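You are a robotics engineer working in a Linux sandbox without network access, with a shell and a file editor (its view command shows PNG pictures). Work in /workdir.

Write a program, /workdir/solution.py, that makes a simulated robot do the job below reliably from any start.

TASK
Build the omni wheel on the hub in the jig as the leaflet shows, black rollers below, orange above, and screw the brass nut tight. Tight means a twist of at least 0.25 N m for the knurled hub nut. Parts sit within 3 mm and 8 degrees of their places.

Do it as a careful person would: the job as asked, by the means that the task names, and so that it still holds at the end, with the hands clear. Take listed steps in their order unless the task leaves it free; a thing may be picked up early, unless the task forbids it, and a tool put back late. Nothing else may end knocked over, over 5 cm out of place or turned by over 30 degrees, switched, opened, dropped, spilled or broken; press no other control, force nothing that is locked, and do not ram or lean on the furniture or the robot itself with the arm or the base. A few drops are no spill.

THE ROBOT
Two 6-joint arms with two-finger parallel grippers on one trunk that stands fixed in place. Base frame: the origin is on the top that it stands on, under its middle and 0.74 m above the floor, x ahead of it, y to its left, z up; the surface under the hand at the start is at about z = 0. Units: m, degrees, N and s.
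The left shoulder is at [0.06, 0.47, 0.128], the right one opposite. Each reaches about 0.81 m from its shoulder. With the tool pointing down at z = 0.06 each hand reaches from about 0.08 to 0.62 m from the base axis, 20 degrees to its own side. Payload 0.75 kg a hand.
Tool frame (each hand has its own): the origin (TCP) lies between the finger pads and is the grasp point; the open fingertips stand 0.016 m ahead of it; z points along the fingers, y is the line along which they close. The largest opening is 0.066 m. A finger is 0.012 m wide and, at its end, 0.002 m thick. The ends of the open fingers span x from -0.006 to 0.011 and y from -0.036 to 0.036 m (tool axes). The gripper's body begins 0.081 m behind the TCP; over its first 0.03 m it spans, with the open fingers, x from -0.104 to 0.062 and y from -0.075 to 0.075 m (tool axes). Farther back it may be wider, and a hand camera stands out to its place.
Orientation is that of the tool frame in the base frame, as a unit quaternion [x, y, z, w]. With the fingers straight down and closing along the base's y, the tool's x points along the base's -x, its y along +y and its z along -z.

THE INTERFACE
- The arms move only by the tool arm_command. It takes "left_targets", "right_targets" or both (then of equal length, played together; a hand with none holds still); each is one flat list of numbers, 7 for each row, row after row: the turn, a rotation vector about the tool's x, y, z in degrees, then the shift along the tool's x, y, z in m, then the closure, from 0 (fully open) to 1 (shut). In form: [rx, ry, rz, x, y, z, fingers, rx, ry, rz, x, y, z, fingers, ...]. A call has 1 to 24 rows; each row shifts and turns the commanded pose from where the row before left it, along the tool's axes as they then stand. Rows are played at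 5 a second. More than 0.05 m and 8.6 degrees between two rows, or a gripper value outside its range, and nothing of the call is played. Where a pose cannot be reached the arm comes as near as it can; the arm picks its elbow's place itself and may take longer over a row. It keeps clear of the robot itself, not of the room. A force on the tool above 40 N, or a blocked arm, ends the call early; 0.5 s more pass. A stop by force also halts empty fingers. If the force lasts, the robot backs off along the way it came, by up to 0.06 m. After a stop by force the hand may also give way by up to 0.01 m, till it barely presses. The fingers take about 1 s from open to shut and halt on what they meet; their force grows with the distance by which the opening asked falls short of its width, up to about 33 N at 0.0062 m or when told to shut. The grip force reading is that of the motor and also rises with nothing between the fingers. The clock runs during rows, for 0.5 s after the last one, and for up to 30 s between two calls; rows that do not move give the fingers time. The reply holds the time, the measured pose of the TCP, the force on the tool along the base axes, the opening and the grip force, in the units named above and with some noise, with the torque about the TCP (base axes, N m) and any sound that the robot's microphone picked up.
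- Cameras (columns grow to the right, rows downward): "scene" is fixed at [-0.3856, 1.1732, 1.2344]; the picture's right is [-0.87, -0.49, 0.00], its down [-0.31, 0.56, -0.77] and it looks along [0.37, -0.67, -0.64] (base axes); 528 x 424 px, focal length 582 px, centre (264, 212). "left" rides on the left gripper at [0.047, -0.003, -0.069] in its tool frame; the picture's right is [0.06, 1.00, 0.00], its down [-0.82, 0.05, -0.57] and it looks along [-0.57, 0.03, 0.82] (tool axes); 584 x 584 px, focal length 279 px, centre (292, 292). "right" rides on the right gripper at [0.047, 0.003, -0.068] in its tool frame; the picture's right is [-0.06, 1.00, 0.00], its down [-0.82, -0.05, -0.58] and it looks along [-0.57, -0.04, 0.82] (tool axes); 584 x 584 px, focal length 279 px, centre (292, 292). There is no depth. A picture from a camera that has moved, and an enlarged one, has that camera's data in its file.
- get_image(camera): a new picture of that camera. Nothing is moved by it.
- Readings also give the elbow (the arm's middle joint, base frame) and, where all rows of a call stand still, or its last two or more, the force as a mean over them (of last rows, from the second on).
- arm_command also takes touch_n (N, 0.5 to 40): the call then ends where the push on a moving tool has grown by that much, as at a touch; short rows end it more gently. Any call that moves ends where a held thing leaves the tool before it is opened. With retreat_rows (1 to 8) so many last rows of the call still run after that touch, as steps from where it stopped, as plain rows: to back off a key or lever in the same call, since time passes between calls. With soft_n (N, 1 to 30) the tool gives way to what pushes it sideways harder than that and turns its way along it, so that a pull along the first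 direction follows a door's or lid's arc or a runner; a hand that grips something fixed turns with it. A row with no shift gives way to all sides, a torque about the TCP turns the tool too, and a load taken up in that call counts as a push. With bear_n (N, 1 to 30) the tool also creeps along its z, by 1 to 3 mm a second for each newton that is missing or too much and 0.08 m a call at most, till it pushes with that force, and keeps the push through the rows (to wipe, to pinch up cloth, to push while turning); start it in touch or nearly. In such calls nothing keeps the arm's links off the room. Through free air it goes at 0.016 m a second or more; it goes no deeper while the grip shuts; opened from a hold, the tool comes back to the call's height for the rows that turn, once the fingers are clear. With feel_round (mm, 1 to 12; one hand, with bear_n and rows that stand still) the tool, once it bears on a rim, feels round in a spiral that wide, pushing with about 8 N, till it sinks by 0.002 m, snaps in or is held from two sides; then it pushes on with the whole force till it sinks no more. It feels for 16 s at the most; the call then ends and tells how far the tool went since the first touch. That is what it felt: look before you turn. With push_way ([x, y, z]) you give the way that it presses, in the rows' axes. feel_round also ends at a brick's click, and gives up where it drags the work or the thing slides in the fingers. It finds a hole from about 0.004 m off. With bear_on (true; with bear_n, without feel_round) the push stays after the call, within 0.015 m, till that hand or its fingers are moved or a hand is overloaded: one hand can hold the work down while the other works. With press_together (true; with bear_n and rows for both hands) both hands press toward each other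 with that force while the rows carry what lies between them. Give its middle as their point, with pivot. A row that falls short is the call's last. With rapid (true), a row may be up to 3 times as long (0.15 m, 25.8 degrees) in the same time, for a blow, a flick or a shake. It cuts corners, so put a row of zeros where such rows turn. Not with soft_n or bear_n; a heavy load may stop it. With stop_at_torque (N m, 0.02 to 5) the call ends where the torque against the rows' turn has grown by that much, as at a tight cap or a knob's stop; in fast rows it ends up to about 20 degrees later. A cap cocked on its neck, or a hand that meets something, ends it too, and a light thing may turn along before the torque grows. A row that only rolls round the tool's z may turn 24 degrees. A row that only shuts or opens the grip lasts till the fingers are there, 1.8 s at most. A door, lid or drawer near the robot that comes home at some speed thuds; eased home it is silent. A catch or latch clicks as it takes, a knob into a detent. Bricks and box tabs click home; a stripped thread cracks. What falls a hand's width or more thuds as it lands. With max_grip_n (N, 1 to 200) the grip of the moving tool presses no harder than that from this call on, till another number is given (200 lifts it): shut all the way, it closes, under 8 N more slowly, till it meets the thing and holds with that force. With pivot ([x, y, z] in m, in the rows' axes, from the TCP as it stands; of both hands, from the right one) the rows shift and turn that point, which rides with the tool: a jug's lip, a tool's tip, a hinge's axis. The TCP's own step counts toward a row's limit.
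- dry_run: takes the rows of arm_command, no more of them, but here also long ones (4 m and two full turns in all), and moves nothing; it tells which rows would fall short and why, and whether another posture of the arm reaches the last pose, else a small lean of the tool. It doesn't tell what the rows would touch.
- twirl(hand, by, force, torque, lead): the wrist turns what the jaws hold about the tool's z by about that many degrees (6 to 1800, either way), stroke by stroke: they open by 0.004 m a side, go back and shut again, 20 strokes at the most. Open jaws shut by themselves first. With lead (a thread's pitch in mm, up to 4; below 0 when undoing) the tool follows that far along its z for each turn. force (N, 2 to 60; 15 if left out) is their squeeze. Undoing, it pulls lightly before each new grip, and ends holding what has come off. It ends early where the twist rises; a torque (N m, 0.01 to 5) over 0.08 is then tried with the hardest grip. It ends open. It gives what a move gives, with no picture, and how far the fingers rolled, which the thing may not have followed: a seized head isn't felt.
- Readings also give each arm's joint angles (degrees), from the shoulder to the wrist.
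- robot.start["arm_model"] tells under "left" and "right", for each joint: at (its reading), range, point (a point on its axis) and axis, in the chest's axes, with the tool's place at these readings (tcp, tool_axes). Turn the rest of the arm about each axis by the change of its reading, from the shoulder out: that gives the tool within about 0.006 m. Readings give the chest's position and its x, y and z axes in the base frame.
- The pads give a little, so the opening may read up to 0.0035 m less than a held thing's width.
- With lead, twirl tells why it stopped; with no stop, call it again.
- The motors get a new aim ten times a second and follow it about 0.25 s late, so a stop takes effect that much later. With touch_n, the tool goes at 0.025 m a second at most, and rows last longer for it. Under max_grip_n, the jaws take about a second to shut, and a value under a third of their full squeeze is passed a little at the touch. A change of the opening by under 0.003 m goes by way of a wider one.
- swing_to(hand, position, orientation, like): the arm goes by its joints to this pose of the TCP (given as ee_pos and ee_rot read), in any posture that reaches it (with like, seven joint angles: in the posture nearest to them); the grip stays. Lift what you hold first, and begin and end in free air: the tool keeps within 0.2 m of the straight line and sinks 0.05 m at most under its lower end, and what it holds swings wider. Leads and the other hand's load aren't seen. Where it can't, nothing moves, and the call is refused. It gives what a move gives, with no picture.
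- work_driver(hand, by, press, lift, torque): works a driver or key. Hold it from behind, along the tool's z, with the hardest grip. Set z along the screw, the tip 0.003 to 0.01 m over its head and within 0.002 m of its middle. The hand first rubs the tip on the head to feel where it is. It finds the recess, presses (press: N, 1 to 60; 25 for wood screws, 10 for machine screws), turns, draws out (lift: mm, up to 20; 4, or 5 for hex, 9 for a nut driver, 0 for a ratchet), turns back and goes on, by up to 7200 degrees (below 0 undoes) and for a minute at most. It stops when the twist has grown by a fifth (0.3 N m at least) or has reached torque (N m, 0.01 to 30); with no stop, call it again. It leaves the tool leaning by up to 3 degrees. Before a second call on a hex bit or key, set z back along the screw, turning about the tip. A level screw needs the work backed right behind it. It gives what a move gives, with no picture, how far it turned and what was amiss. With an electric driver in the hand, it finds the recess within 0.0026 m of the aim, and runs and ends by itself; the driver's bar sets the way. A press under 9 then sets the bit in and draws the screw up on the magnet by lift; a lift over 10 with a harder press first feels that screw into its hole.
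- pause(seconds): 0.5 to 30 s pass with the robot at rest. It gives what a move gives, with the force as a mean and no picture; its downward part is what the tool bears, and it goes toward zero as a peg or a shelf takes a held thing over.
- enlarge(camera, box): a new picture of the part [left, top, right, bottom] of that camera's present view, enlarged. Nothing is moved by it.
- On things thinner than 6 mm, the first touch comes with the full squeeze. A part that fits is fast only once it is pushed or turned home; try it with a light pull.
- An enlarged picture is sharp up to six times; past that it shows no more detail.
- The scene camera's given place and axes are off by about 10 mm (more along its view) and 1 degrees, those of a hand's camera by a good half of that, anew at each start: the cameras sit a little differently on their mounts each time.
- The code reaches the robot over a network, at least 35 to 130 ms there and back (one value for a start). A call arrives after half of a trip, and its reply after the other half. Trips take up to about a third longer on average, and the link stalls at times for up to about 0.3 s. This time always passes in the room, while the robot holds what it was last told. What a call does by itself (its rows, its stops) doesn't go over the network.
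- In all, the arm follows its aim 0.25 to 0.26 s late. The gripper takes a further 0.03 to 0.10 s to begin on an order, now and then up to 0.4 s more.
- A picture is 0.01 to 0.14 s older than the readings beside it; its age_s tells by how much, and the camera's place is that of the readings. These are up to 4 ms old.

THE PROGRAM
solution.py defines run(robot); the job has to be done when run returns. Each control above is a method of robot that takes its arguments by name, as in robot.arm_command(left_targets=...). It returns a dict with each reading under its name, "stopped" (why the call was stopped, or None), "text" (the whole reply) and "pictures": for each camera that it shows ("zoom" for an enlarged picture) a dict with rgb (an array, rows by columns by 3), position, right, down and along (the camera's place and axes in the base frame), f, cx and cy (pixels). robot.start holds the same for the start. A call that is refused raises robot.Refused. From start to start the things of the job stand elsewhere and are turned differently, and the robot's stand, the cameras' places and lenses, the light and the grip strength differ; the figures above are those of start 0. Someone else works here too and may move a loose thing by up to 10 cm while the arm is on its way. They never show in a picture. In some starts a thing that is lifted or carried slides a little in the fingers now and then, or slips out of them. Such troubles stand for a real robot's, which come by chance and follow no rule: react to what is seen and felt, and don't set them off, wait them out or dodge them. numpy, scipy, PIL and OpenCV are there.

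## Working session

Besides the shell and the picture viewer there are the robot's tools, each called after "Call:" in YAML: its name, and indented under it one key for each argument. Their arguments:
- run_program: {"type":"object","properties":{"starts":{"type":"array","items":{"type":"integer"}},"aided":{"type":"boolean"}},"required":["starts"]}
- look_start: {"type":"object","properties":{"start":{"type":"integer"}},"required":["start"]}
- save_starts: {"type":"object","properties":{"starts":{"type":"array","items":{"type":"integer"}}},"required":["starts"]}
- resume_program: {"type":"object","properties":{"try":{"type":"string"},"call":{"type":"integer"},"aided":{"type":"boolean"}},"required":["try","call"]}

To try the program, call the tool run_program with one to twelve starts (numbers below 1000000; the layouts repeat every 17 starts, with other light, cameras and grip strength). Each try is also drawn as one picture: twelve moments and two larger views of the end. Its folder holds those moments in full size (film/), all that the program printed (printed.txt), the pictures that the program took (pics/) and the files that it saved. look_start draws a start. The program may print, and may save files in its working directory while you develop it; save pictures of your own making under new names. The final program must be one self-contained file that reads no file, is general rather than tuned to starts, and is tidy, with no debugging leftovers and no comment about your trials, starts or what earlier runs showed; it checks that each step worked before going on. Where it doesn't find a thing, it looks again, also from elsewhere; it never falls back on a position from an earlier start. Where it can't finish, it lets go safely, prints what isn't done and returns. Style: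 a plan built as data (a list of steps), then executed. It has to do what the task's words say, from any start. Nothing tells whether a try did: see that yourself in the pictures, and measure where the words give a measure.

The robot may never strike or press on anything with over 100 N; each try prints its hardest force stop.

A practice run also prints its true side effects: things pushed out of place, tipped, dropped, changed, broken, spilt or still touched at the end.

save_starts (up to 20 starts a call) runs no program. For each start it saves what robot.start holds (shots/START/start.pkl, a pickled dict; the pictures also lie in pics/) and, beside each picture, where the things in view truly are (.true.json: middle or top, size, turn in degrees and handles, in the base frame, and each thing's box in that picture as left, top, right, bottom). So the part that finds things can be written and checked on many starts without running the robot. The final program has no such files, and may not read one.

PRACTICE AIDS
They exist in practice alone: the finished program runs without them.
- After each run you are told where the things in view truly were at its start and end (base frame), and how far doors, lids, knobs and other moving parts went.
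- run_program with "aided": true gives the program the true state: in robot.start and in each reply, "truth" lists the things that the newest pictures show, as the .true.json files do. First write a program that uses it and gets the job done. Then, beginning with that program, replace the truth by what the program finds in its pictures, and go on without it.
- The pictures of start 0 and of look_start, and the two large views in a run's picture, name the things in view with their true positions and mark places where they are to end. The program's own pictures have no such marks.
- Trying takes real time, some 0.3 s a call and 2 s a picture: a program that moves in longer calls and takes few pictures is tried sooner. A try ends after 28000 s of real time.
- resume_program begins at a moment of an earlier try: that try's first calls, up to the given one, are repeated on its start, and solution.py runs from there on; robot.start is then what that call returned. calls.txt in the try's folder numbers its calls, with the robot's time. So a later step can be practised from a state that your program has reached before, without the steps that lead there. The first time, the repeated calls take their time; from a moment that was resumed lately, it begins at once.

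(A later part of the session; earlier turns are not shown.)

```bash
cd /workdir; ls; wc -l src/*.py; grep -v '^    [mP] \|^     roll' runs/025_start21/trace.txt | cut -c1-220 | head -150
```

```text
build.sh
data
dev.py
edit.py
exp.py
exp_nut.py
exp_survey.py
fit0.py
lib.py
mk.sh
offline.py
pics
resume.py
runs
shapefit.py
shots
show.py
solution.py
src
start0
states
t1.py
t10.py
t11.py
t12.py
t13.py
t14.py
t15.py
t16.py
t17.py
t18.py
t19.py
t2.py
t20.py
t21.py
t22.py
t22b.py
t23.py
t24.py
t25.py
t26.py
t27.py
t28.py
t29.py
t3.py
t30.py
t31.py
t32.py
t33.py
t34.py
t35.py
t36.py
t37.py
t4.py
t5.py
t6.py
t7.py
t8.py
t9.py
tmp
tools.py
xlib.py
   86 src/a_base.py
  180 src/b_shapes.py
  128 src/c_vision.py
   71 src/d_parts.py
   50 src/e_kin.py
  166 src/f_arm.py
  235 src/g_sight.py
  207 src/h_world.py
  258 src/i_plan.py
  492 src/j_steps.py
   53 src/k_plan.py
 1926 total
survey 152s [329. -11.   0.] [1, 1, 1, 6, 5, 1] [ 0.  -1.1 -0.5] [-0.   1.1 -0.5]
  search orange v24-38 missing 0
SEAT blue left cost 12 from [276.4 175.3  -1. ] lean 8/8 v39 call 92 t227
   judge v45 blue [ 0.3  0.2 -0.1 -0.  -0.1  0. ] 0.83 0.83 0.68 OK
SEAT black left cost 2 from [202.6  41.9  12.2] lean 2/0 v46 call 116 t267
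   judge v49 black [-0.3 -0.1  0.5  0.1 -0.   0.3] 0.80 0.79 0.88 OK
SEAT black left cost 4 from [279.5 302.4  17.2] lean 1/0 v50 call 131 t291
   judge v53 black [-0.8  0.5  0.5 -0.1  0.1 -0. ] 0.86 0.87 0.83 OK
SEAT black left cost 3 from [263.  494.1  11.7] lean 6/0 v54 call 144 t313
   judge v57 black [ 0.1  0.3  0.1 -0.   0.  -0.4] 0.81 0.82 0.85 OK
SEAT black left cost 22 from [544.3 338.6  12.3] lean 2/24 v58 call 158 t347
  REFUSED swing_to it found no way there; nothing moved [72.77893882043675, 42.76587186708911, 0.0, 26.733949476693624, -24.314903358383447, 100.81626434686868, -117.42642785179277]
Mishap: the black part is not seen in the fingers
  REFUSED swing_to it found no way there; nothing moved [12.551790090172931, 26.133984168497424, 0.0, 50.86726046377464, 5.60200557988938, 97.68900275595233, 131.09912540526648]
  search black v61-64 missing 0
SEAT black left cost 13 from [480.9 260.7  11.7] lean 16/17 v65 call 191 t423
   judge v68 black [-0.5 -0.4  1.3 -0.1  0.2 -0. ] 0.80 0.80 0.89 OK
SEAT black left cost 15 from [393.  420.9  14. ] lean 3/10 v69 call 205 t450
Mishap: the black part is not where it was
  search black v71-73 missing 0
SEAT black left cost 16 from [391.1 421.4  15.4] lean 3/10 v74 call 220 t475
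Mishap: the black part is not where it was
  search black v76-76 missing 0
SEAT black left cost 14 from [392.5 420.8  12.1] lean 2/10 v77 call 230 t489
Mishap: the black part is not where it was
SEAT black left cost 11 from [393.1 420.1  13.2] lean 21/10 v79 call 237 t498
   judge v82 black [ 0.2 -0.3  0.6  0.1  0.1 -0.2] 0.80 0.81 0.87 OK
SEAT black left cost 21 from [541.4 341.   12.5] lean 2/16 v83 call 251 t524
   judge v86 black [ 0.4  0.1 -0.1 -0.   0.1  0.6] 0.85 0.86 0.80 OK
   judge v87 black [-1.3 -0.1  2.2 -0.1  0.3 -0.2] 0.67 0.68 0.83 OK
   judge v87 black [-0.1  0.7 -0.9 -0.  -1.7  0.3] 0.74 0.78 0.82 OK
   judge v87 black [ 0.4  0.1 -0.  -0.1 -0.1  0.1] 0.84 0.86 0.82 OK
   judge v87 black [ 0.3 -0.4  0.4 -0.1 -0.1  0.7] 0.75 0.77 0.83 OK
   judge v87 black [ 0.8  1.2 -1.3 -0.  -0.5 -0.6] 0.78 0.81 0.82 OK
   judge v87 black [-0.1 -0.1 -0.4  0.1  0.3  0.4] 0.74 0.78 0.82 OK
SEAT white right cost 3 from [ 130.3 -137.4    0.3] lean 8/8 v88 call 271 t568
   judge v94 white [-1.1 -1.3  0.3 -0.  -0.5  0.1] 0.84 0.84 0.42 OK
SEAT orange right cost 5 from [ 294.1 -512.6   11.9] lean 2/0 v95 call 295 t613
   judge v98 orange [ 0.3  0.   0.3  0.  -0.1  0.5] 0.83 0.85 0.90 OK
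SEAT orange right cost 1 from [ 208.7 -371.2   21.6] lean 0/0 v99 call 310 t647
   judge v102 orange [-0.7 -0.2  0.7 -0.   0.1  0.7] 0.81 0.82 0.87 OK
SEAT orange right cost 4 from [ 210.2 -439.7   20.2] lean 34/0 v103 call 323 t678
  HEARD call 328 [('right hand out of reach, approached as far as the arm can', "row 1 (row 1: the arm would meet the robot's body; short by 0.004 m and 0.0 degrees)")]
Mishap: the orange part is not in the fingers
SEAT orange right cost 4 from [ 517.2 -456.5   13.4] lean 1/0 v105 call 333 t693
   judge v110 orange [ 0.1  0.5  0.6 -0.1  0.1  0.1] 0.85 0.84 0.89 OK
SEAT orange right cost 3 from [ 570.4 -242.2   14.9] lean 1/0 v111 call 350 t738
   judge v114 orange [-1.4  0.1  1.9  0.   1.4 -0.8] 0.73 0.77 0.90 OK
SEAT orange right cost 9 from [ 213.  -437.1   20.7] lean 26/8 v115 call 365 t773
  HEARD call 369 [('right hand out of reach, approached as far as the arm can', "row 4 (row 4: the arm would meet the robot's body; short by 0.004 m and 0.0 degrees)")]
Mishap: the orange part is not in the fingers
SEAT orange right cost 11 from [ 126.9 -326.6   13.9] lean 13/8 v117 call 374 t786
   judge v120 orange [0.5 0.2 1.  0.  0.2 0.7] 0.87 0.88 0.90 OK
SEAT orange right cost 25 from [ 212.7 -436.3   20.4] lean 27/10 v121 call 388 t820
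  HEARD call 392 [('right hand out of reach, approached as far as the arm can', "row 4 (row 4: the arm would meet the robot's body; short by 0.005 m and 0.0 degrees)")]
Mishap: the orange part is not in the fingers
SEAT orange right cost 30 from [ 214.2 -436.3   20.5] lean 19/17 v123 call 397 t832
  HEARD call 401 [('right hand out of reach, approached as far as the arm can', "row 5 (row 5: the arm would meet the robot's body; short by 0.006 m and 0.0 degrees)")]
Mishap: the orange part is not in the fingers
RELAY orange right cost 23 from [ 212.  -436.5   20.2] lean 19/16 v125 call 406 t846
  HEARD call 410 [('right hand out of reach, approached as far as the arm can', "row 6 (row 6: the arm would meet the robot's body; short by 0.005 m and 0.0 degrees)")]
Mishap: the orange part is not in the fingers
RELAY orange right cost 28 from [ 213.2 -435.9   19.7] lean 11/24 v127 call 415 t860
  HEARD call 419 [('right hand out of reach, approached as far as the arm can', "row 7 (row 7: the arm would meet the robot's body; short by 0.006 m and 0.0 degrees)")]
Mishap: the orange part is not in the fingers
SEAT orange right cost 41 from [ 211.3 -437.1   19.8] lean 34/6 v129 call 424 t876
  HEARD call 427 [('right hand out of reach, approached as far as the arm can', "row 2 (row 2: the arm would meet the robot's body; short by 0.004 m and 0.0 degrees)")]
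Mishap: the orange part is not in the fingers
RELAY orange right cost 37 from [ 213.5 -436.6   21.1] lean 8/24 v131 call 432 t890
  HEARD call 436 [('right hand out of reach, approached as far as the arm can', "row 7 (row 7: the arm would meet the robot's body; short by 0.006 m and 0.0 degrees)")]
Mishap: the orange part is not in the fingers
SEAT orange right cost 51 from [ 212.1 -437.1   19.4] lean 23/10 v133 call 441 t907
  HEARD call 445 [('right hand out of reach, approached as far as the arm can', "row 4 (row 4: the arm would meet the robot's body; short by 0.004 m and 1.0 degrees)")]
Mishap: the orange part is not in the fingers
RELAY orange right cost 48 from [ 212.1 -436.6   20.3] lean 26/8 v135 call 450 t923
  HEARD call 454 [('right hand out of reach, approached as far as the arm can', "row 4 (row 4: the arm would meet the robot's body; short by 0.006 m and 0.0 degrees)")]
Mishap: the orange part is not in the fingers
Could not put in the orange roller (6 of 6): the orange part could not be put in.
RELAY orange right cost 52 from [ 213.9 -436.5   20.3] lean 18/16 v137 call 459 t937
  HEARD call 463 [('right hand out of reach, approached as far as the arm can', "row 5 (row 5: the arm would meet the robot's body; short by 0.006 m and 0.0 degrees)")]
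Mishap: the orange part is not in the fingers
RELAY orange right cost 56 from [ 211.9 -436.7   20.1] lean 18/16 v139 call 468 t955
  HEARD call 472 [('right hand out of reach, approached as far as the arm can', "row 6 (row 6: the arm would meet the robot's body; short by 0.005 m and 0.0 degrees)")]
Mishap: the orange part is not in the fingers
RELAY orange right cost 61 from [ 213.2 -436.3   19.6] lean 10/24 v141 call 477 t970
  HEARD call 481 [('right hand out of reach, approached as far as the arm can', "row 7 (row 7: the arm would meet the robot's body; short by 0.005 m and 0.0 degrees)")]
Mishap: the orange part is not in the fingers
SEAT orange right cost 75 from [ 209.5 -437.5   19.6] lean 33/6 v143 call 486 t986
  REFUSED swing_to it found no way there; nothing moved [-35.82756956157674, -17.065112863515584, 0.0, 148.52523094777604, 25.82022247515899, 73.21097980601975, 38.91568733340672]
  HEARD call 490 [('right hand out of reach, approached as far as the arm can', "row 2 (row 2: the arm would meet the robot's body; short by 0.004 m and 0.0 degrees)")]
Mishap: the orange part is not in the fingers
RELAY orange right cost 70 from [ 211.4 -437.8   20.6] lean 9/24 v145 call 495 t998
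  HEARD call 499 [('right hand out of reach, approached as far as the arm can', "row 6 (row 6: the arm would meet the robot's body; short by 0.005 m and 0.0 degrees)")]
Mishap: the orange part is not in the fingers
SEAT orange right cost 84 from [ 210.9 -437.4   19.4] lean 23/10 v147 call 504 t1012
  HEARD call 508 [('right hand out of reach, approached as far as the arm can', "row 3 (row 3: the arm would meet the robot's body; short by 0.004 m and 0.0 degrees)")]
Mishap: the orange part is not in the fingers
RELAY orange right cost 81 from [ 210.7 -437.1   20.6] lean 25/8 v149 call 513 t1026
  HEARD call 517 [('right hand out of reach, approached as far as the arm can', "row 3 (row 3: the arm would meet the robot's body; short by 0.004 m and 0.0 degrees)")]
Mishap: the orange part is not in the fingers
RELAY orange right cost 85 from [ 212.2 -436.9   20.2] lean 17/16 v151 call 522 t1040
  HEARD call 526 [('right hand out of reach, approached as far as the arm can', "row 5 (row 5: the arm would meet the robot's body; short by 0.005 m and 0.0 degrees)")]
Mishap: the orange part is not in the fingers
Could not put in the orange roller (6 of 6): the orange part could not be put in.
RELAY orange right cost 89 from [ 210.  -437.3   19.9] lean 17/16 v153 call 531 t1054
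  HEARD call 535 [('right hand out of reach, approached as far as the arm can', "row 5 (row 5: the arm would meet the robot's body; short by 0.006 m and 0.0 degrees)")]
Mishap: the orange part is not in the fingers
RELAY orange right cost 94 from [ 211.7 -436.9   19.3] lean 9/24 v155 call 540 t1069
  HEARD call 544 [('right hand out of reach, approached as far as the arm can', "row 7 (row 7: the arm would meet the robot's body; short by 0.004 m and 0.0 degrees)")]
Mishap: the orange part is not in the fingers
SEAT orange right cost 108 from [ 209.4 -437.6   19.9] lean 33/6 v157 call 549 t1085
  REFUSED swing_to it found no way there; nothing moved [-36.01300540480134, -16.94268946241215, 0.0, 148.47621435380165, 25.85956237083428, 73.35185977873775, 38.77851529968275]
  HEARD call 553 [('right hand out of reach, approached as far as the arm can', "row 3 (row 3: the arm would meet the robot's body; short by 0.006 m and 0.0 degrees)")]
Mishap: the orange part is not in the fingers
RELAY orange right cost 103 from [ 211.6 -437.2   20.8] lean 8/24 v159 call 558 t1097
  HEARD call 562 [('right hand out of reach, approached as far as the arm can', "row 6 (row 6: the arm would meet the robot's body; short by 0.005 m and 0.0 degrees)")]
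Mishap: the orange part is not in the fingers
SEAT orange right cost 117 from [ 210.8 -437.6   19.8] lean 22/10 v161 call 567 t1111
  HEARD call 571 [('right hand out of reach, approached as far as the arm can', "row 3 (row 3: the arm would meet the robot's body; short by 0.006 m and 1.0 degrees)")]
Mishap: the orange part is not in the fingers
RELAY orange right cost 114 from [ 210.8 -436.9   20.8] lean 25/8 v163 call 576 t1125
  HEARD call 580 [('right hand out of reach, approached as far as the arm can', "row 3 (row 3: the arm would meet the robot's body; short by 0.004 m and 0.0 degrees)")]
Mishap: the orange part is not in the fingers
RELAY orange right cost 118 from [ 212.5 -437.    20.3] lean 17/16 v165 call 585 t1139
  HEARD call 589 [('right hand out of reach, approached as far as the arm can', "row 4 (row 4: the arm would meet the robot's body; short by 0.005 m and 0.0 degrees)")]
Mishap: the orange part is not in the fingers
RELAY orange right cost 122 from [ 210.1 -436.8   20.8] lean 18/16 v167 call 594 t1154
  HEARD call 598 [('right hand out of reach, approached as far as the arm can', "row 5 (row 5: the arm would meet the robot's body; short by 0.006 m and 0.0 degrees)")]
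Mishap: the orange part is not in the fingers
Could not put in the orange roller (6 of 6): the orange part could not be put in.
Not done: put in the orange roller (6 of 6); check the orange rollers; put in the green plate (1 of 1); put in the nut (1 of 1); screw the nut tight.
real 1169 s
```

```bash
cd /workdir; grep -v '^    [mP] \|^     roll' runs/025_start24/trace.txt | cut -c1-200 | head -90
```

```text
survey 115s [282.2  -8.3   0. ] [1, 1, 1, 6, 6, 1] [ 0.  -1.3  0.1] [-0.   1.3  0. ]
SEAT blue left cost 5 from [136.5 176.    0.2] lean 8/8 v24 call 54 t118
   judge v29 blue [ 0.   0.3  0.1  0.1 -0.2  0.1] 0.84 0.83 0.68 OK
SEAT black left cost 3 from [398.  404.7  13.5] lean 0/0 v30 call 75 t156
   judge v33 black [-0.8 -0.3  0.2  0.1 -0.  -0.1] 0.84 0.84 0.84 OK
SEAT black left cost 3 from [ -1.5 301.1  11.7] lean 0/0 v34 call 91 t179
   judge v37 black [ 0.3  0.2  0.6 -0.1  0.1  0.1] 0.82 0.83 0.85 OK
SEAT black left cost 2 from [397.8 290.2  11.7] lean 2/0 v38 call 106 t202
   judge v41 black [ 0.4  0.5  0.7 -0.1  0.1  0.1] 0.83 0.84 0.85 OK
SEAT black right cost 5 from [170.7  64.9  12.6] lean 2/0 v42 call 121 t231
   judge v46 black [ 0.3  0.6  0.7 -0.1 -0.1  0.4] 0.71 0.68 0.82 OK
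SEAT black left cost 7 from [258.7 473.9  13. ] lean 4/6 v47 call 139 t268
   judge v50 black [ 0.9 -0.1 -0.   0.1 -0.  -0.9] 0.85 0.85 0.82 OK
SEAT black left cost 2 from [283.4 236.4  13.7] lean 0/0 v51 call 154 t299
   judge v54 black [-0.7 -0.3  0.3  0.1  0.2  0.3] 0.86 0.86 0.81 OK
   judge v55 black [-1.4 -0.1  2.1 -0.   0.3 -0.2] 0.80 0.81 0.84 OK
   judge v55 black [ 0.3 -0.   0.7 -0.1  0.   0.1] 0.78 0.79 0.84 OK
   judge v55 black [ 0.   0.5  1.  -0.1  0.1 -0. ] 0.87 0.87 0.84 OK
   judge v55 black [ 0.4  0.6  0.7 -0.   0.   0.4] 0.79 0.77 0.84 OK
   judge v55 black [ 1.2  0.3 -0.3 -0.1 -0.5 -0.6] 0.82 0.86 0.84 OK
   judge v55 black [-0.7 -0.4  0.5 -0.1 -0.   0.3] 0.86 0.87 0.83 OK
SEAT white right cost 3 from [ 193.8 -191.5    0.3] lean 8/8 v56 call 171 t338
   judge v61 white [ 0.1 -0.4  0.4 -0.1 -0.1 -0.5] 0.71 0.74 0.60 OK
SEAT orange right cost 2 from [ 365.2 -499.5   11.7] lean 4/0 v62 call 193 t385
   judge v66 orange [-0.1  0.1  0.7  0.1  0.1 -0.4] 0.75 0.76 0.88 OK
SEAT orange right cost 2 from [ 484.  -420.3   11.7] lean 1/0 v67 call 210 t428
   judge v70 orange [-0.2 -0.3  0.5  0.1  0.1 -0.1] 0.82 0.82 0.84 OK
SEAT orange right cost 4 from [ 256.5 -361.8   21.9] lean 2/0 v71 call 225 t463
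   judge v75 orange [-0.3 -0.4  2.7  0.1  0.3 -0.2] 0.64 0.62 0.83 OK
SEAT orange right cost 2 from [ 272.9 -470.    12.3] lean 2/0 v76 call 241 t504
   judge v79 orange [-0.9  0.4  1.  -0.1  0.2  0.2] 0.75 0.75 0.88 OK
SEAT orange right cost 12 from [142.    1.7  12.7] lean 11/0 v80 call 254 t536
   judge v83 orange [-0.1  0.   0.8  0.   0.  -0.2] 0.83 0.82 0.80 OK
SEAT orange right cost 34 from [  48.4 -337.5   12.9] lean 19/17 v84 call 269 t577
  HEARD call 274 [('right hand out of reach, approached as far as the arm can', "row 6 (row 6: the arm would meet the robot's body; short by 0.005 m and 0.0 degrees)")]
Mishap: the orange part is not in the fingers
RELAY orange right cost 21 from [  47.6 -338.4   11.7] lean 23/24 v86 call 279 t598
  HEARD call 283 [('right hand out of reach, approached as far as the arm can', "row 4 (row 4: the arm would meet the robot's body; short by 0.005 m and 0.0 degrees)")]
Mishap: the orange part is not in the fingers
SEAT orange right cost 41 from [  47.1 -338.9   11.7] lean 18/17 v88 call 288 t618
  HEARD call 292 [('right hand out of reach, approached as far as the arm can', "row 5 (row 5: the arm would meet the robot's body; short by 0.004 m and 2.0 degrees)")]
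Mishap: the orange part is not in the fingers
RELAY orange right cost 39 from [  47.6 -338.6   11.7] lean 24/24 v90 call 297 t640
  HEARD call 301 [('right hand out of reach, approached as far as the arm can', "row 4 (row 4: the arm would meet the robot's body; short by 0.004 m and 0.0 degrees)")]
Mishap: the orange part is not in the fingers
SEAT orange right cost 64 from [  47.4 -339.3   11.7] lean 18/17 v92 call 306 t661
  HEARD call 310 [('right hand out of reach, approached as far as the arm can', "row 6 (row 6: the arm would meet the robot's body; short by 0.005 m and 0.0 degrees)")]
Mishap: the orange part is not in the fingers
RELAY orange right cost 57 from [  47.6 -338.3   11.7] lean 22/24 v94 call 315 t683
  HEARD call 319 [('right hand out of reach, approached as far as the arm can', "row 4 (row 4: the arm would meet the robot's body; short by 0.006 m and 0.0 degrees)")]
Mishap: the orange part is not in the fingers
SEAT orange right cost 76 from [  47.  -338.5   11.7] lean 18/17 v96 call 324 t706
Mishap: the orange part cannot be taken as planned
RELAY orange right cost 75 from [  47.4 -339.1   11.7] lean 24/24 v98 call 330 t725
  HEARD call 334 [('right hand out of reach, approached as far as the arm can', "row 4 (row 4: the arm would meet the robot's body; short by 0.005 m and 0.0 degrees)")]
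Mishap: the orange part is not in the fingers
Could not put in the orange roller (6 of 6): the orange part could not be put in.
SEAT orange right cost 97 from [  47.4 -339.1   11.7] lean 18/17 v100 call 339 t749
  HEARD call 343 [('right hand out of reach, approached as far as the arm can', "row 6 (row 6: the arm would meet the robot's body; short by 0.005 m and 0.0 degrees)")]
Mishap: the orange part is not in the fingers
RELAY orange right cost 93 from [  47.4 -338.4   11.7] lean 22/24 v102 call 348 t771
  HEARD call 352 [('right hand out of reach, approached as far as the arm can', "row 4 (row 4: the arm would meet the robot's body; short by 0.004 m and 0.0 degrees)")]
Mishap: the orange part is not in the fingers
SEAT orange right cost 114 from [  47.3 -338.9   11.7] lean 18/17 v104 call 357 t791
  HEARD call 361 [('right hand out of reach, approached as far as the arm can', "row 5 (row 5: the arm would meet the robot's body; short by 0.005 m and 3.0 degrees)")]
Mishap: the orange part is not in the fingers
RELAY orange right cost 111 from [  47.4 -338.7   11.7] lean 23/24 v106 call 366 t808
  HEARD call 370 [('right hand out of reach, approached as far as the arm can', "row 4 (row 4: the arm would meet the robot's body; short by 0.005 m and 0.0 degrees)")]
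Mishap: the orange part is not in the fingers
SEAT orange right cost 134 from [  47.5 -339.2   11.7] lean 18/17 v108 call 375 t824
  HEARD call 379 [('right hand out of reach, approached as far as the arm can', "row 6 (row 6: the arm would meet the robot's body; short by 0.005 m and 0.0 degrees)")]
Mishap: the orange part is not in the fingers
RELAY orange right cost 129 from [  47.5 -338.8   11.7] lean 23/24 v110 call 384 t841
  HEARD call 388 [('right hand out of reach, approached as far as the arm can', "row 4 (row 4: the arm would meet the robot's body; short by 0.005 m and 0.0 degrees)")]
Mishap: the orange part is not in the fingers
SEAT orange right cost 153 from [  47.4 -338.9   11.7] lean 18/17 v112 call 393 t858
Mishap: the orange part cannot be taken as planned
RELAY orange right cost 147 from [  47.4 -339.1   11.7] lean 24/24 v114 call 399 t873
  HEARD call 403 [('right hand out of reach, approached as far as the arm can', "row 4 (row 4: the arm would meet the robot's body; short by 0.005 m and 0.0 degrees)")]
Mishap: the orange part is not in the fingers
Could not put in the orange roller (6 of 6): the orange part could not be put in.
SEAT orange right cost 166 from [  47.2 -338.9   11.7] lean 19/17 v116 call 408 t892
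  HEARD call 412 [('right hand out of reach, approached as far as the arm can', "row 6 (row 6: the arm would meet the robot's body; short by 0.005 m and 0.0 degrees)")]
Mishap: the orange part is not in the fingers
RELAY orange right cost 165 from [  47.4 -338.4   11.7] lean 22/24 v118 call 417 t912
  HEARD call 421 [('right hand out of reach, approached as far as the arm can', "row 4 (row 4: the arm would meet the robot's body; short by 0.004 m and 0.0 degrees)")]
Mishap: the orange part is not in the fingers
SEAT orange right cost 187 from [  47.5 -339.2   11.7] lean 18/17 v120 call 426 t931
  HEARD call 430 [('right hand out of reach, approached as far as the arm can', "row 6 (row 6: the arm would meet the robot's body; short by 0.004 m and 0.0 degrees)")]
Mishap: the orange part is not in the fingers
```

```bash
cd /workdir; cat src/a_base.py src/e_kin.py src/f_arm.py
```

```text
from dataclasses import dataclass, field
from functools import lru_cache
from heapq import heappop, heappush
from itertools import product

import cv2
import numpy as np
from scipy.optimize import least_squares
from scipy.spatial.transform import Rotation

MM = 0.001
EX, EY, EZ = np.eye(3)


# ---------------------------------------------------------------- geometry

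def turn(axis, degrees):
    """Rotation matrix about a unit axis."""
    return cv2.Rodrigues(np.asarray(axis, float) * np.radians(degrees))[0]


def pose(rot=None, pos=(0, 0, 0)):
    out = np.eye(4)
    if rot is not None:
        out[:3, :3] = rot
    out[:3, 3] = pos
    return out


def shift(x=0.0, y=0.0, z=0.0):
    return pose(None, (x, y, z))


def spin(axis, degrees):
    return pose(turn(axis, degrees))


def inv(T):
    return pose(T[:3, :3].T, -T[:3, :3].T @ T[:3, 3])


def apply(T, points):
    return np.asarray(points) @ T[:3, :3].T + T[:3, 3]


def rotvec(rot):
    return cv2.Rodrigues(np.ascontiguousarray(rot[:3, :3]))[0][:, 0]


def twist(v):
    """Pose from a shift (m) and a rotation vector (rad)."""
    return pose(cv2.Rodrigues(np.array(v[3:], float))[0], v[:3])


def untwist(T):
    return np.concatenate([T[:3, 3], rotvec(T)])


def norm(v):
    return float(np.linalg.norm(v))


def unit(v):
    return v / (np.linalg.norm(v, axis=-1, keepdims=True) + 1e-12)


def angle_of(rot):
    return float(np.degrees(norm(rotvec(rot))))


def heading(v):
    return float(np.degrees(np.arctan2(v[1], v[0])))


def wrap(degrees, period=360.0):
    return (degrees + period / 2) % period - period / 2


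def rotation_between(a, b):
    axis = np.cross(a, b)
    return turn(unit(axis), np.degrees(np.arctan2(norm(axis), np.dot(a, b))))


def spread(*sigmas):
    """Standard deviations of a pose, from three in mm and three in degrees."""
    return np.concatenate([np.array(sigmas[:3]) * MM, np.radians(sigmas[3:])])


# ---------------------------------------------------------------- the arms

class Chain:
    """Kinematics of one arm, from the model that the robot gives."""

    def __init__(self, model, chest):
        self.used = [k for k, (low, high) in enumerate(model["range"]) if high > low]
        self.zero = np.radians(np.array(model["at"])[self.used])
        self.limits = np.radians(np.array(model["range"])[self.used])
        self.points = apply(chest, np.array(model["point"])[self.used])
        self.axes = unit(np.array(model["axis"])[self.used]) @ chest[:3, :3].T
        tool = Rotation.from_matrix(np.array(model["tool_axes"]).T).as_matrix()
        self.tool = chest @ pose(tool, model["tcp"])
        self.shoulder, elbow, wrist = self.points[[1, 2, 4]]
        self.span, self.hand = norm(elbow - self.shoulder) + norm(wrist - elbow), norm(self.tool[:3, 3] - wrist)

    def forward(self, q):
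        """Tool pose, and each joint's point and axis."""
        rot, pos = np.eye(3), np.zeros(3)
        points, axes = np.empty((6, 3)), np.empty((6, 3))
        for k in range(6):
            points[k], axes[k] = rot @ self.points[k] + pos, rot @ self.axes[k]
            rot = rot @ cv2.Rodrigues(self.axes[k] * (q[k] - self.zero[k]))[0]
            pos = points[k] - rot @ self.points[k]
        return pose(rot, pos) @ self.tool, points, axes

    def jacobian(self, q):
        T, points, axes = self.forward(q)
        return T, np.vstack([np.cross(axes, T[:3, 3] - points).T, axes.T])

    def inverse(self, target, q):
        """Joint angles near `q` that give the pose, or None. Joint limits are not applied."""
        q = np.array(q, float)
        for _ in range(40):
            T, jac = self.jacobian(q)
            miss = np.concatenate([target[:3, 3] - T[:3, 3], cv2.Rodrigues(target[:3, :3] @ T[:3, :3].T)[0][:, 0]])
            if norm(miss) < 1e-6:
                return q
            step = np.linalg.solve(jac.T @ jac + 1e-6 * np.eye(6), jac.T @ miss)
            q += step * min(1.0, 0.5 / np.abs(step).max())
            q[2] = max(q[2], 0.02)
        return None

    def slack(self, q):
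        """Degrees from the nearest joint limit."""
        if q is None:
            return -90.0
        return float(np.degrees(np.minimum(q - self.limits[:, 0], self.limits[:, 1] - q).min()))


class Trouble(Exception):
    """A step did not work as planned."""


class Stopped(Trouble):
    """The robot ended a move early."""


FULL_OPENING = 66 * MM
DOWN = np.diag([-1.0, 1.0, -1.0])

# Degrees by which a joint's aim has to lead the joint while it turns forward (first row) or backward:
# a fixed part, and a part for each metre of lever that the hand's weight has about the joint.
LEAD_FIXED = np.array([[0.17, 0.26, -0.18, 0.15, 0.3, 0.25], [-0.17, 0.25, -0.85, -0.15, -0.25, -0.25]])
LEAD_BY_LEVER = np.array([[0, 1.1, 0, 0, 3.3, 0], [0, 4.4, 0, 0, 2.0, 0]])


class Arm:
    """One arm. Poses are true poses of the tool: the readings, corrected by the calibration."""

    def __init__(self, robot, side):
        start = robot.start
        self.robot, self.side = robot, side
        self.sign = 1 if side == "left" else -1
        self.chain = Chain(start["arm_model"][side], pose(np.array(start["chest axes"]).T, start["chest position"]))
        self.offsets, self.base = np.zeros(6), np.zeros(3)
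        self.take(start)
        self.lens = Picture(start["pictures"][side])
        self.stated_mount = inv(self.read) @ self.lens.stated
        self.mount = self.stated_mount.copy()
        self.clockwise = np.sign(self.chain.axes[5] @ self.chain.tool[:3, 2])
        self.closure = 0.0
        self.aim = self.q.copy()
        self.parked = self.solve(self.outward(5 * self.sign, 0.22, 0.24))

    def take(self, reply):
        """Keep the readings of a reply."""
        side = self.side
        self.read = pose(Rotation.from_quat(reply[side + "_ee_rot"]).as_matrix(), reply[side + "_ee_pos"])
        listed = np.radians(np.array(reply[side + "_joint angles"])[self.chain.used])
        solved = self.chain.inverse(self.read, listed)
        self.q = listed if solved is None else solved
        self.opening, self.torque = float(reply[side + "_opening"]), np.array(reply[side + "_torque"])
        self.reply = reply

    def at(self, q):
        return shift(*self.base) @ self.chain.forward(q + self.offsets)[0]

    @property
    def tool(self):
        return self.at(self.q)

    def facing(self, point):
        """Heading from the shoulder to a point."""
        return heading(np.asarray(point)[:2] - self.chain.shoulder[:2])

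    def distance(self, point):
        return norm(np.asarray(point)[:2] - self.chain.shoulder[:2])

    def outward(self, azimuth, radius, z, lean=0.0, roll=0.0):
        """A pose given about the shoulder, with the fingers leaning outward."""
        around = turn(EZ, azimuth)
        place = around @ [radius, 0, z] + self.chain.shoulder * (1, 1, 0)
        return pose(around @ turn(EY, -lean) @ turn(EZ, roll) @ DOWN, place)

    def solve(self, T, near=None):
        """Joint readings that put the tool at a pose, or None."""
        if near is None:
            azimuth = self.facing(T[:3, 3])
            roll = heading(-T[:3, 0]) - azimuth
            near = np.radians([-self.sign * azimuth, 10, 80, 0, 80, self.sign * wrap(roll)])
        q = self.chain.inverse(shift(*-self.base) @ T, near + self.offsets)
        return None if q is None else q - self.offsets

    def leads(self, q):
        return np.radians(LEAD_FIXED + LEAD_BY_LEVER * self.chain.jacobian(q)[1][2])

    def resting(self, q):
        """The aim under which the joints stay at `q` with their friction unloaded."""
        return q + self.leads(q).mean(0)

    def swing(self, q):
        """Go to joint angles through free air; afterwards the commanded pose is known exactly."""
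        forward, backward = self.leads(q)
        share = np.clip(0.5 + np.degrees(q - self.q), 0, 1)
        aim = q + share * forward + (1 - share) * backward
        T = self.chain.forward(aim)[0]
        like = np.zeros(7)
        like[self.chain.used] = np.degrees(aim)
        try:
            self.take(self.robot.swing_to(hand=self.side, position=T[:3, 3].tolist(), like=like.tolist(),
                                          orientation=Rotation.from_matrix(T[:3, :3]).as_quat().tolist()))
            self.aim = aim
            self.check_stop()
        except self.robot.Refused:
            self.play([aim])
        if np.abs(self.q - q).max() > np.radians(5):
            raise Trouble("the %s arm did not get to its pose" % self.side)

    def check_stop(self):
        if self.reply["stopped"]:
            self.aim = self.q.copy()
            raise Stopped("the %s arm was stopped: %s" % (self.side, self.reply["stopped"]))

    def play(self, aims, **options):
        """Send joint aims as rows."""
        path = [self.aim]
        for aim in aims:
            speeds = [self.chain.jacobian(q)[1] @ (aim - path[-1]) for q in np.linspace(path[-1], aim, 3)]
            count = int(max(max(norm(v[:3]) / 0.04, np.degrees(norm(v[3:])) / 7) for v in speeds)) + 1
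            path += list(np.linspace(path[-1], aim, count + 1)[1:])
        poses = [self.chain.forward(q)[0] for q in path]
        steps = np.array([untwist(inv(a) @ b) for a, b in zip(poses, poses[1:])])
        rows = np.column_stack([np.degrees(steps[:, 3:]), steps[:, :3], np.full(len(steps), self.closure)])
        for part in np.array_split(np.arange(len(rows)), (len(rows) + 23) // 24):
            try:
                self.take(self.robot.arm_command(**{self.side + "_targets": rows[part].ravel().tolist()}, **options))
            except self.robot.Refused as refusal:
                raise Trouble("a move of the %s arm was refused: %s" % (self.side, refusal))
            self.aim = path[part[-1] + 1]
            self.check_stop()

    def follow(self, path, extra=0.0):
        """Run along joint angles, each aim set ahead by the joint's friction, and come to rest at the end."""
        mark, way, aims = self.q.copy(), np.zeros(6), []
        for q, ahead in zip(path, path[1:] + path[-1:]):
            moving = np.abs(ahead - mark) > np.radians(0.04)
            way = np.where(moving, np.sign(ahead - mark), way)
            mark = np.where(moving, q, mark)
            forward, backward = self.leads(q)
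            aims.append(mark + (forward + backward) / 2 + way * ((forward - backward) / 2 + extra))
        self.play(aims + aims[-1:] + [aims[-1] - way * (0.75 * (forward - backward) / 2 + extra)])

    def move(self, *poses, step=6 * MM):
        """Go through poses along straight lines."""
        path, q, start = [], self.q, self.tool
        for T in poses:
            whole = untwist(inv(start) @ T)
            count = int(max(norm(whole[:3]) / step, np.degrees(norm(whole[3:])) / 4)) + 1
            for part in np.arange(1, count + 1) / count:
                q = self.solve(start @ twist(part * whole), q)
                if self.chain.slack(q) < 1:
                    raise Trouble("the %s arm cannot reach the pose" % self.side)
                path.append(q)
            start = T
        self.follow(path)

    def roll(self, degrees, sink=0.0, **options):
        """Turn the hand about its fingers, clockwise as the wrist sees it, while it sinks."""
        change = self.solve(shift(z=-sink) @ self.tool, self.q) - self.q
        change[5] = self.clockwise * np.radians(degrees)
        self.play([self.aim + change], **options)

    def back_off(self, distance):
        """Draw the fingers back, and make the commanded pose known again."""
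        if distance:
            self.move(self.tool @ shift(z=-distance), step=10 * MM)
        self.swing(self.q)

    def grip(self, opening):
        closure = float(np.clip(1 - opening / FULL_OPENING, 0, 1))
        if abs(closure - self.closure) > 0.01:
            self.closure = closure
            self.play([self.aim] * 2)
```

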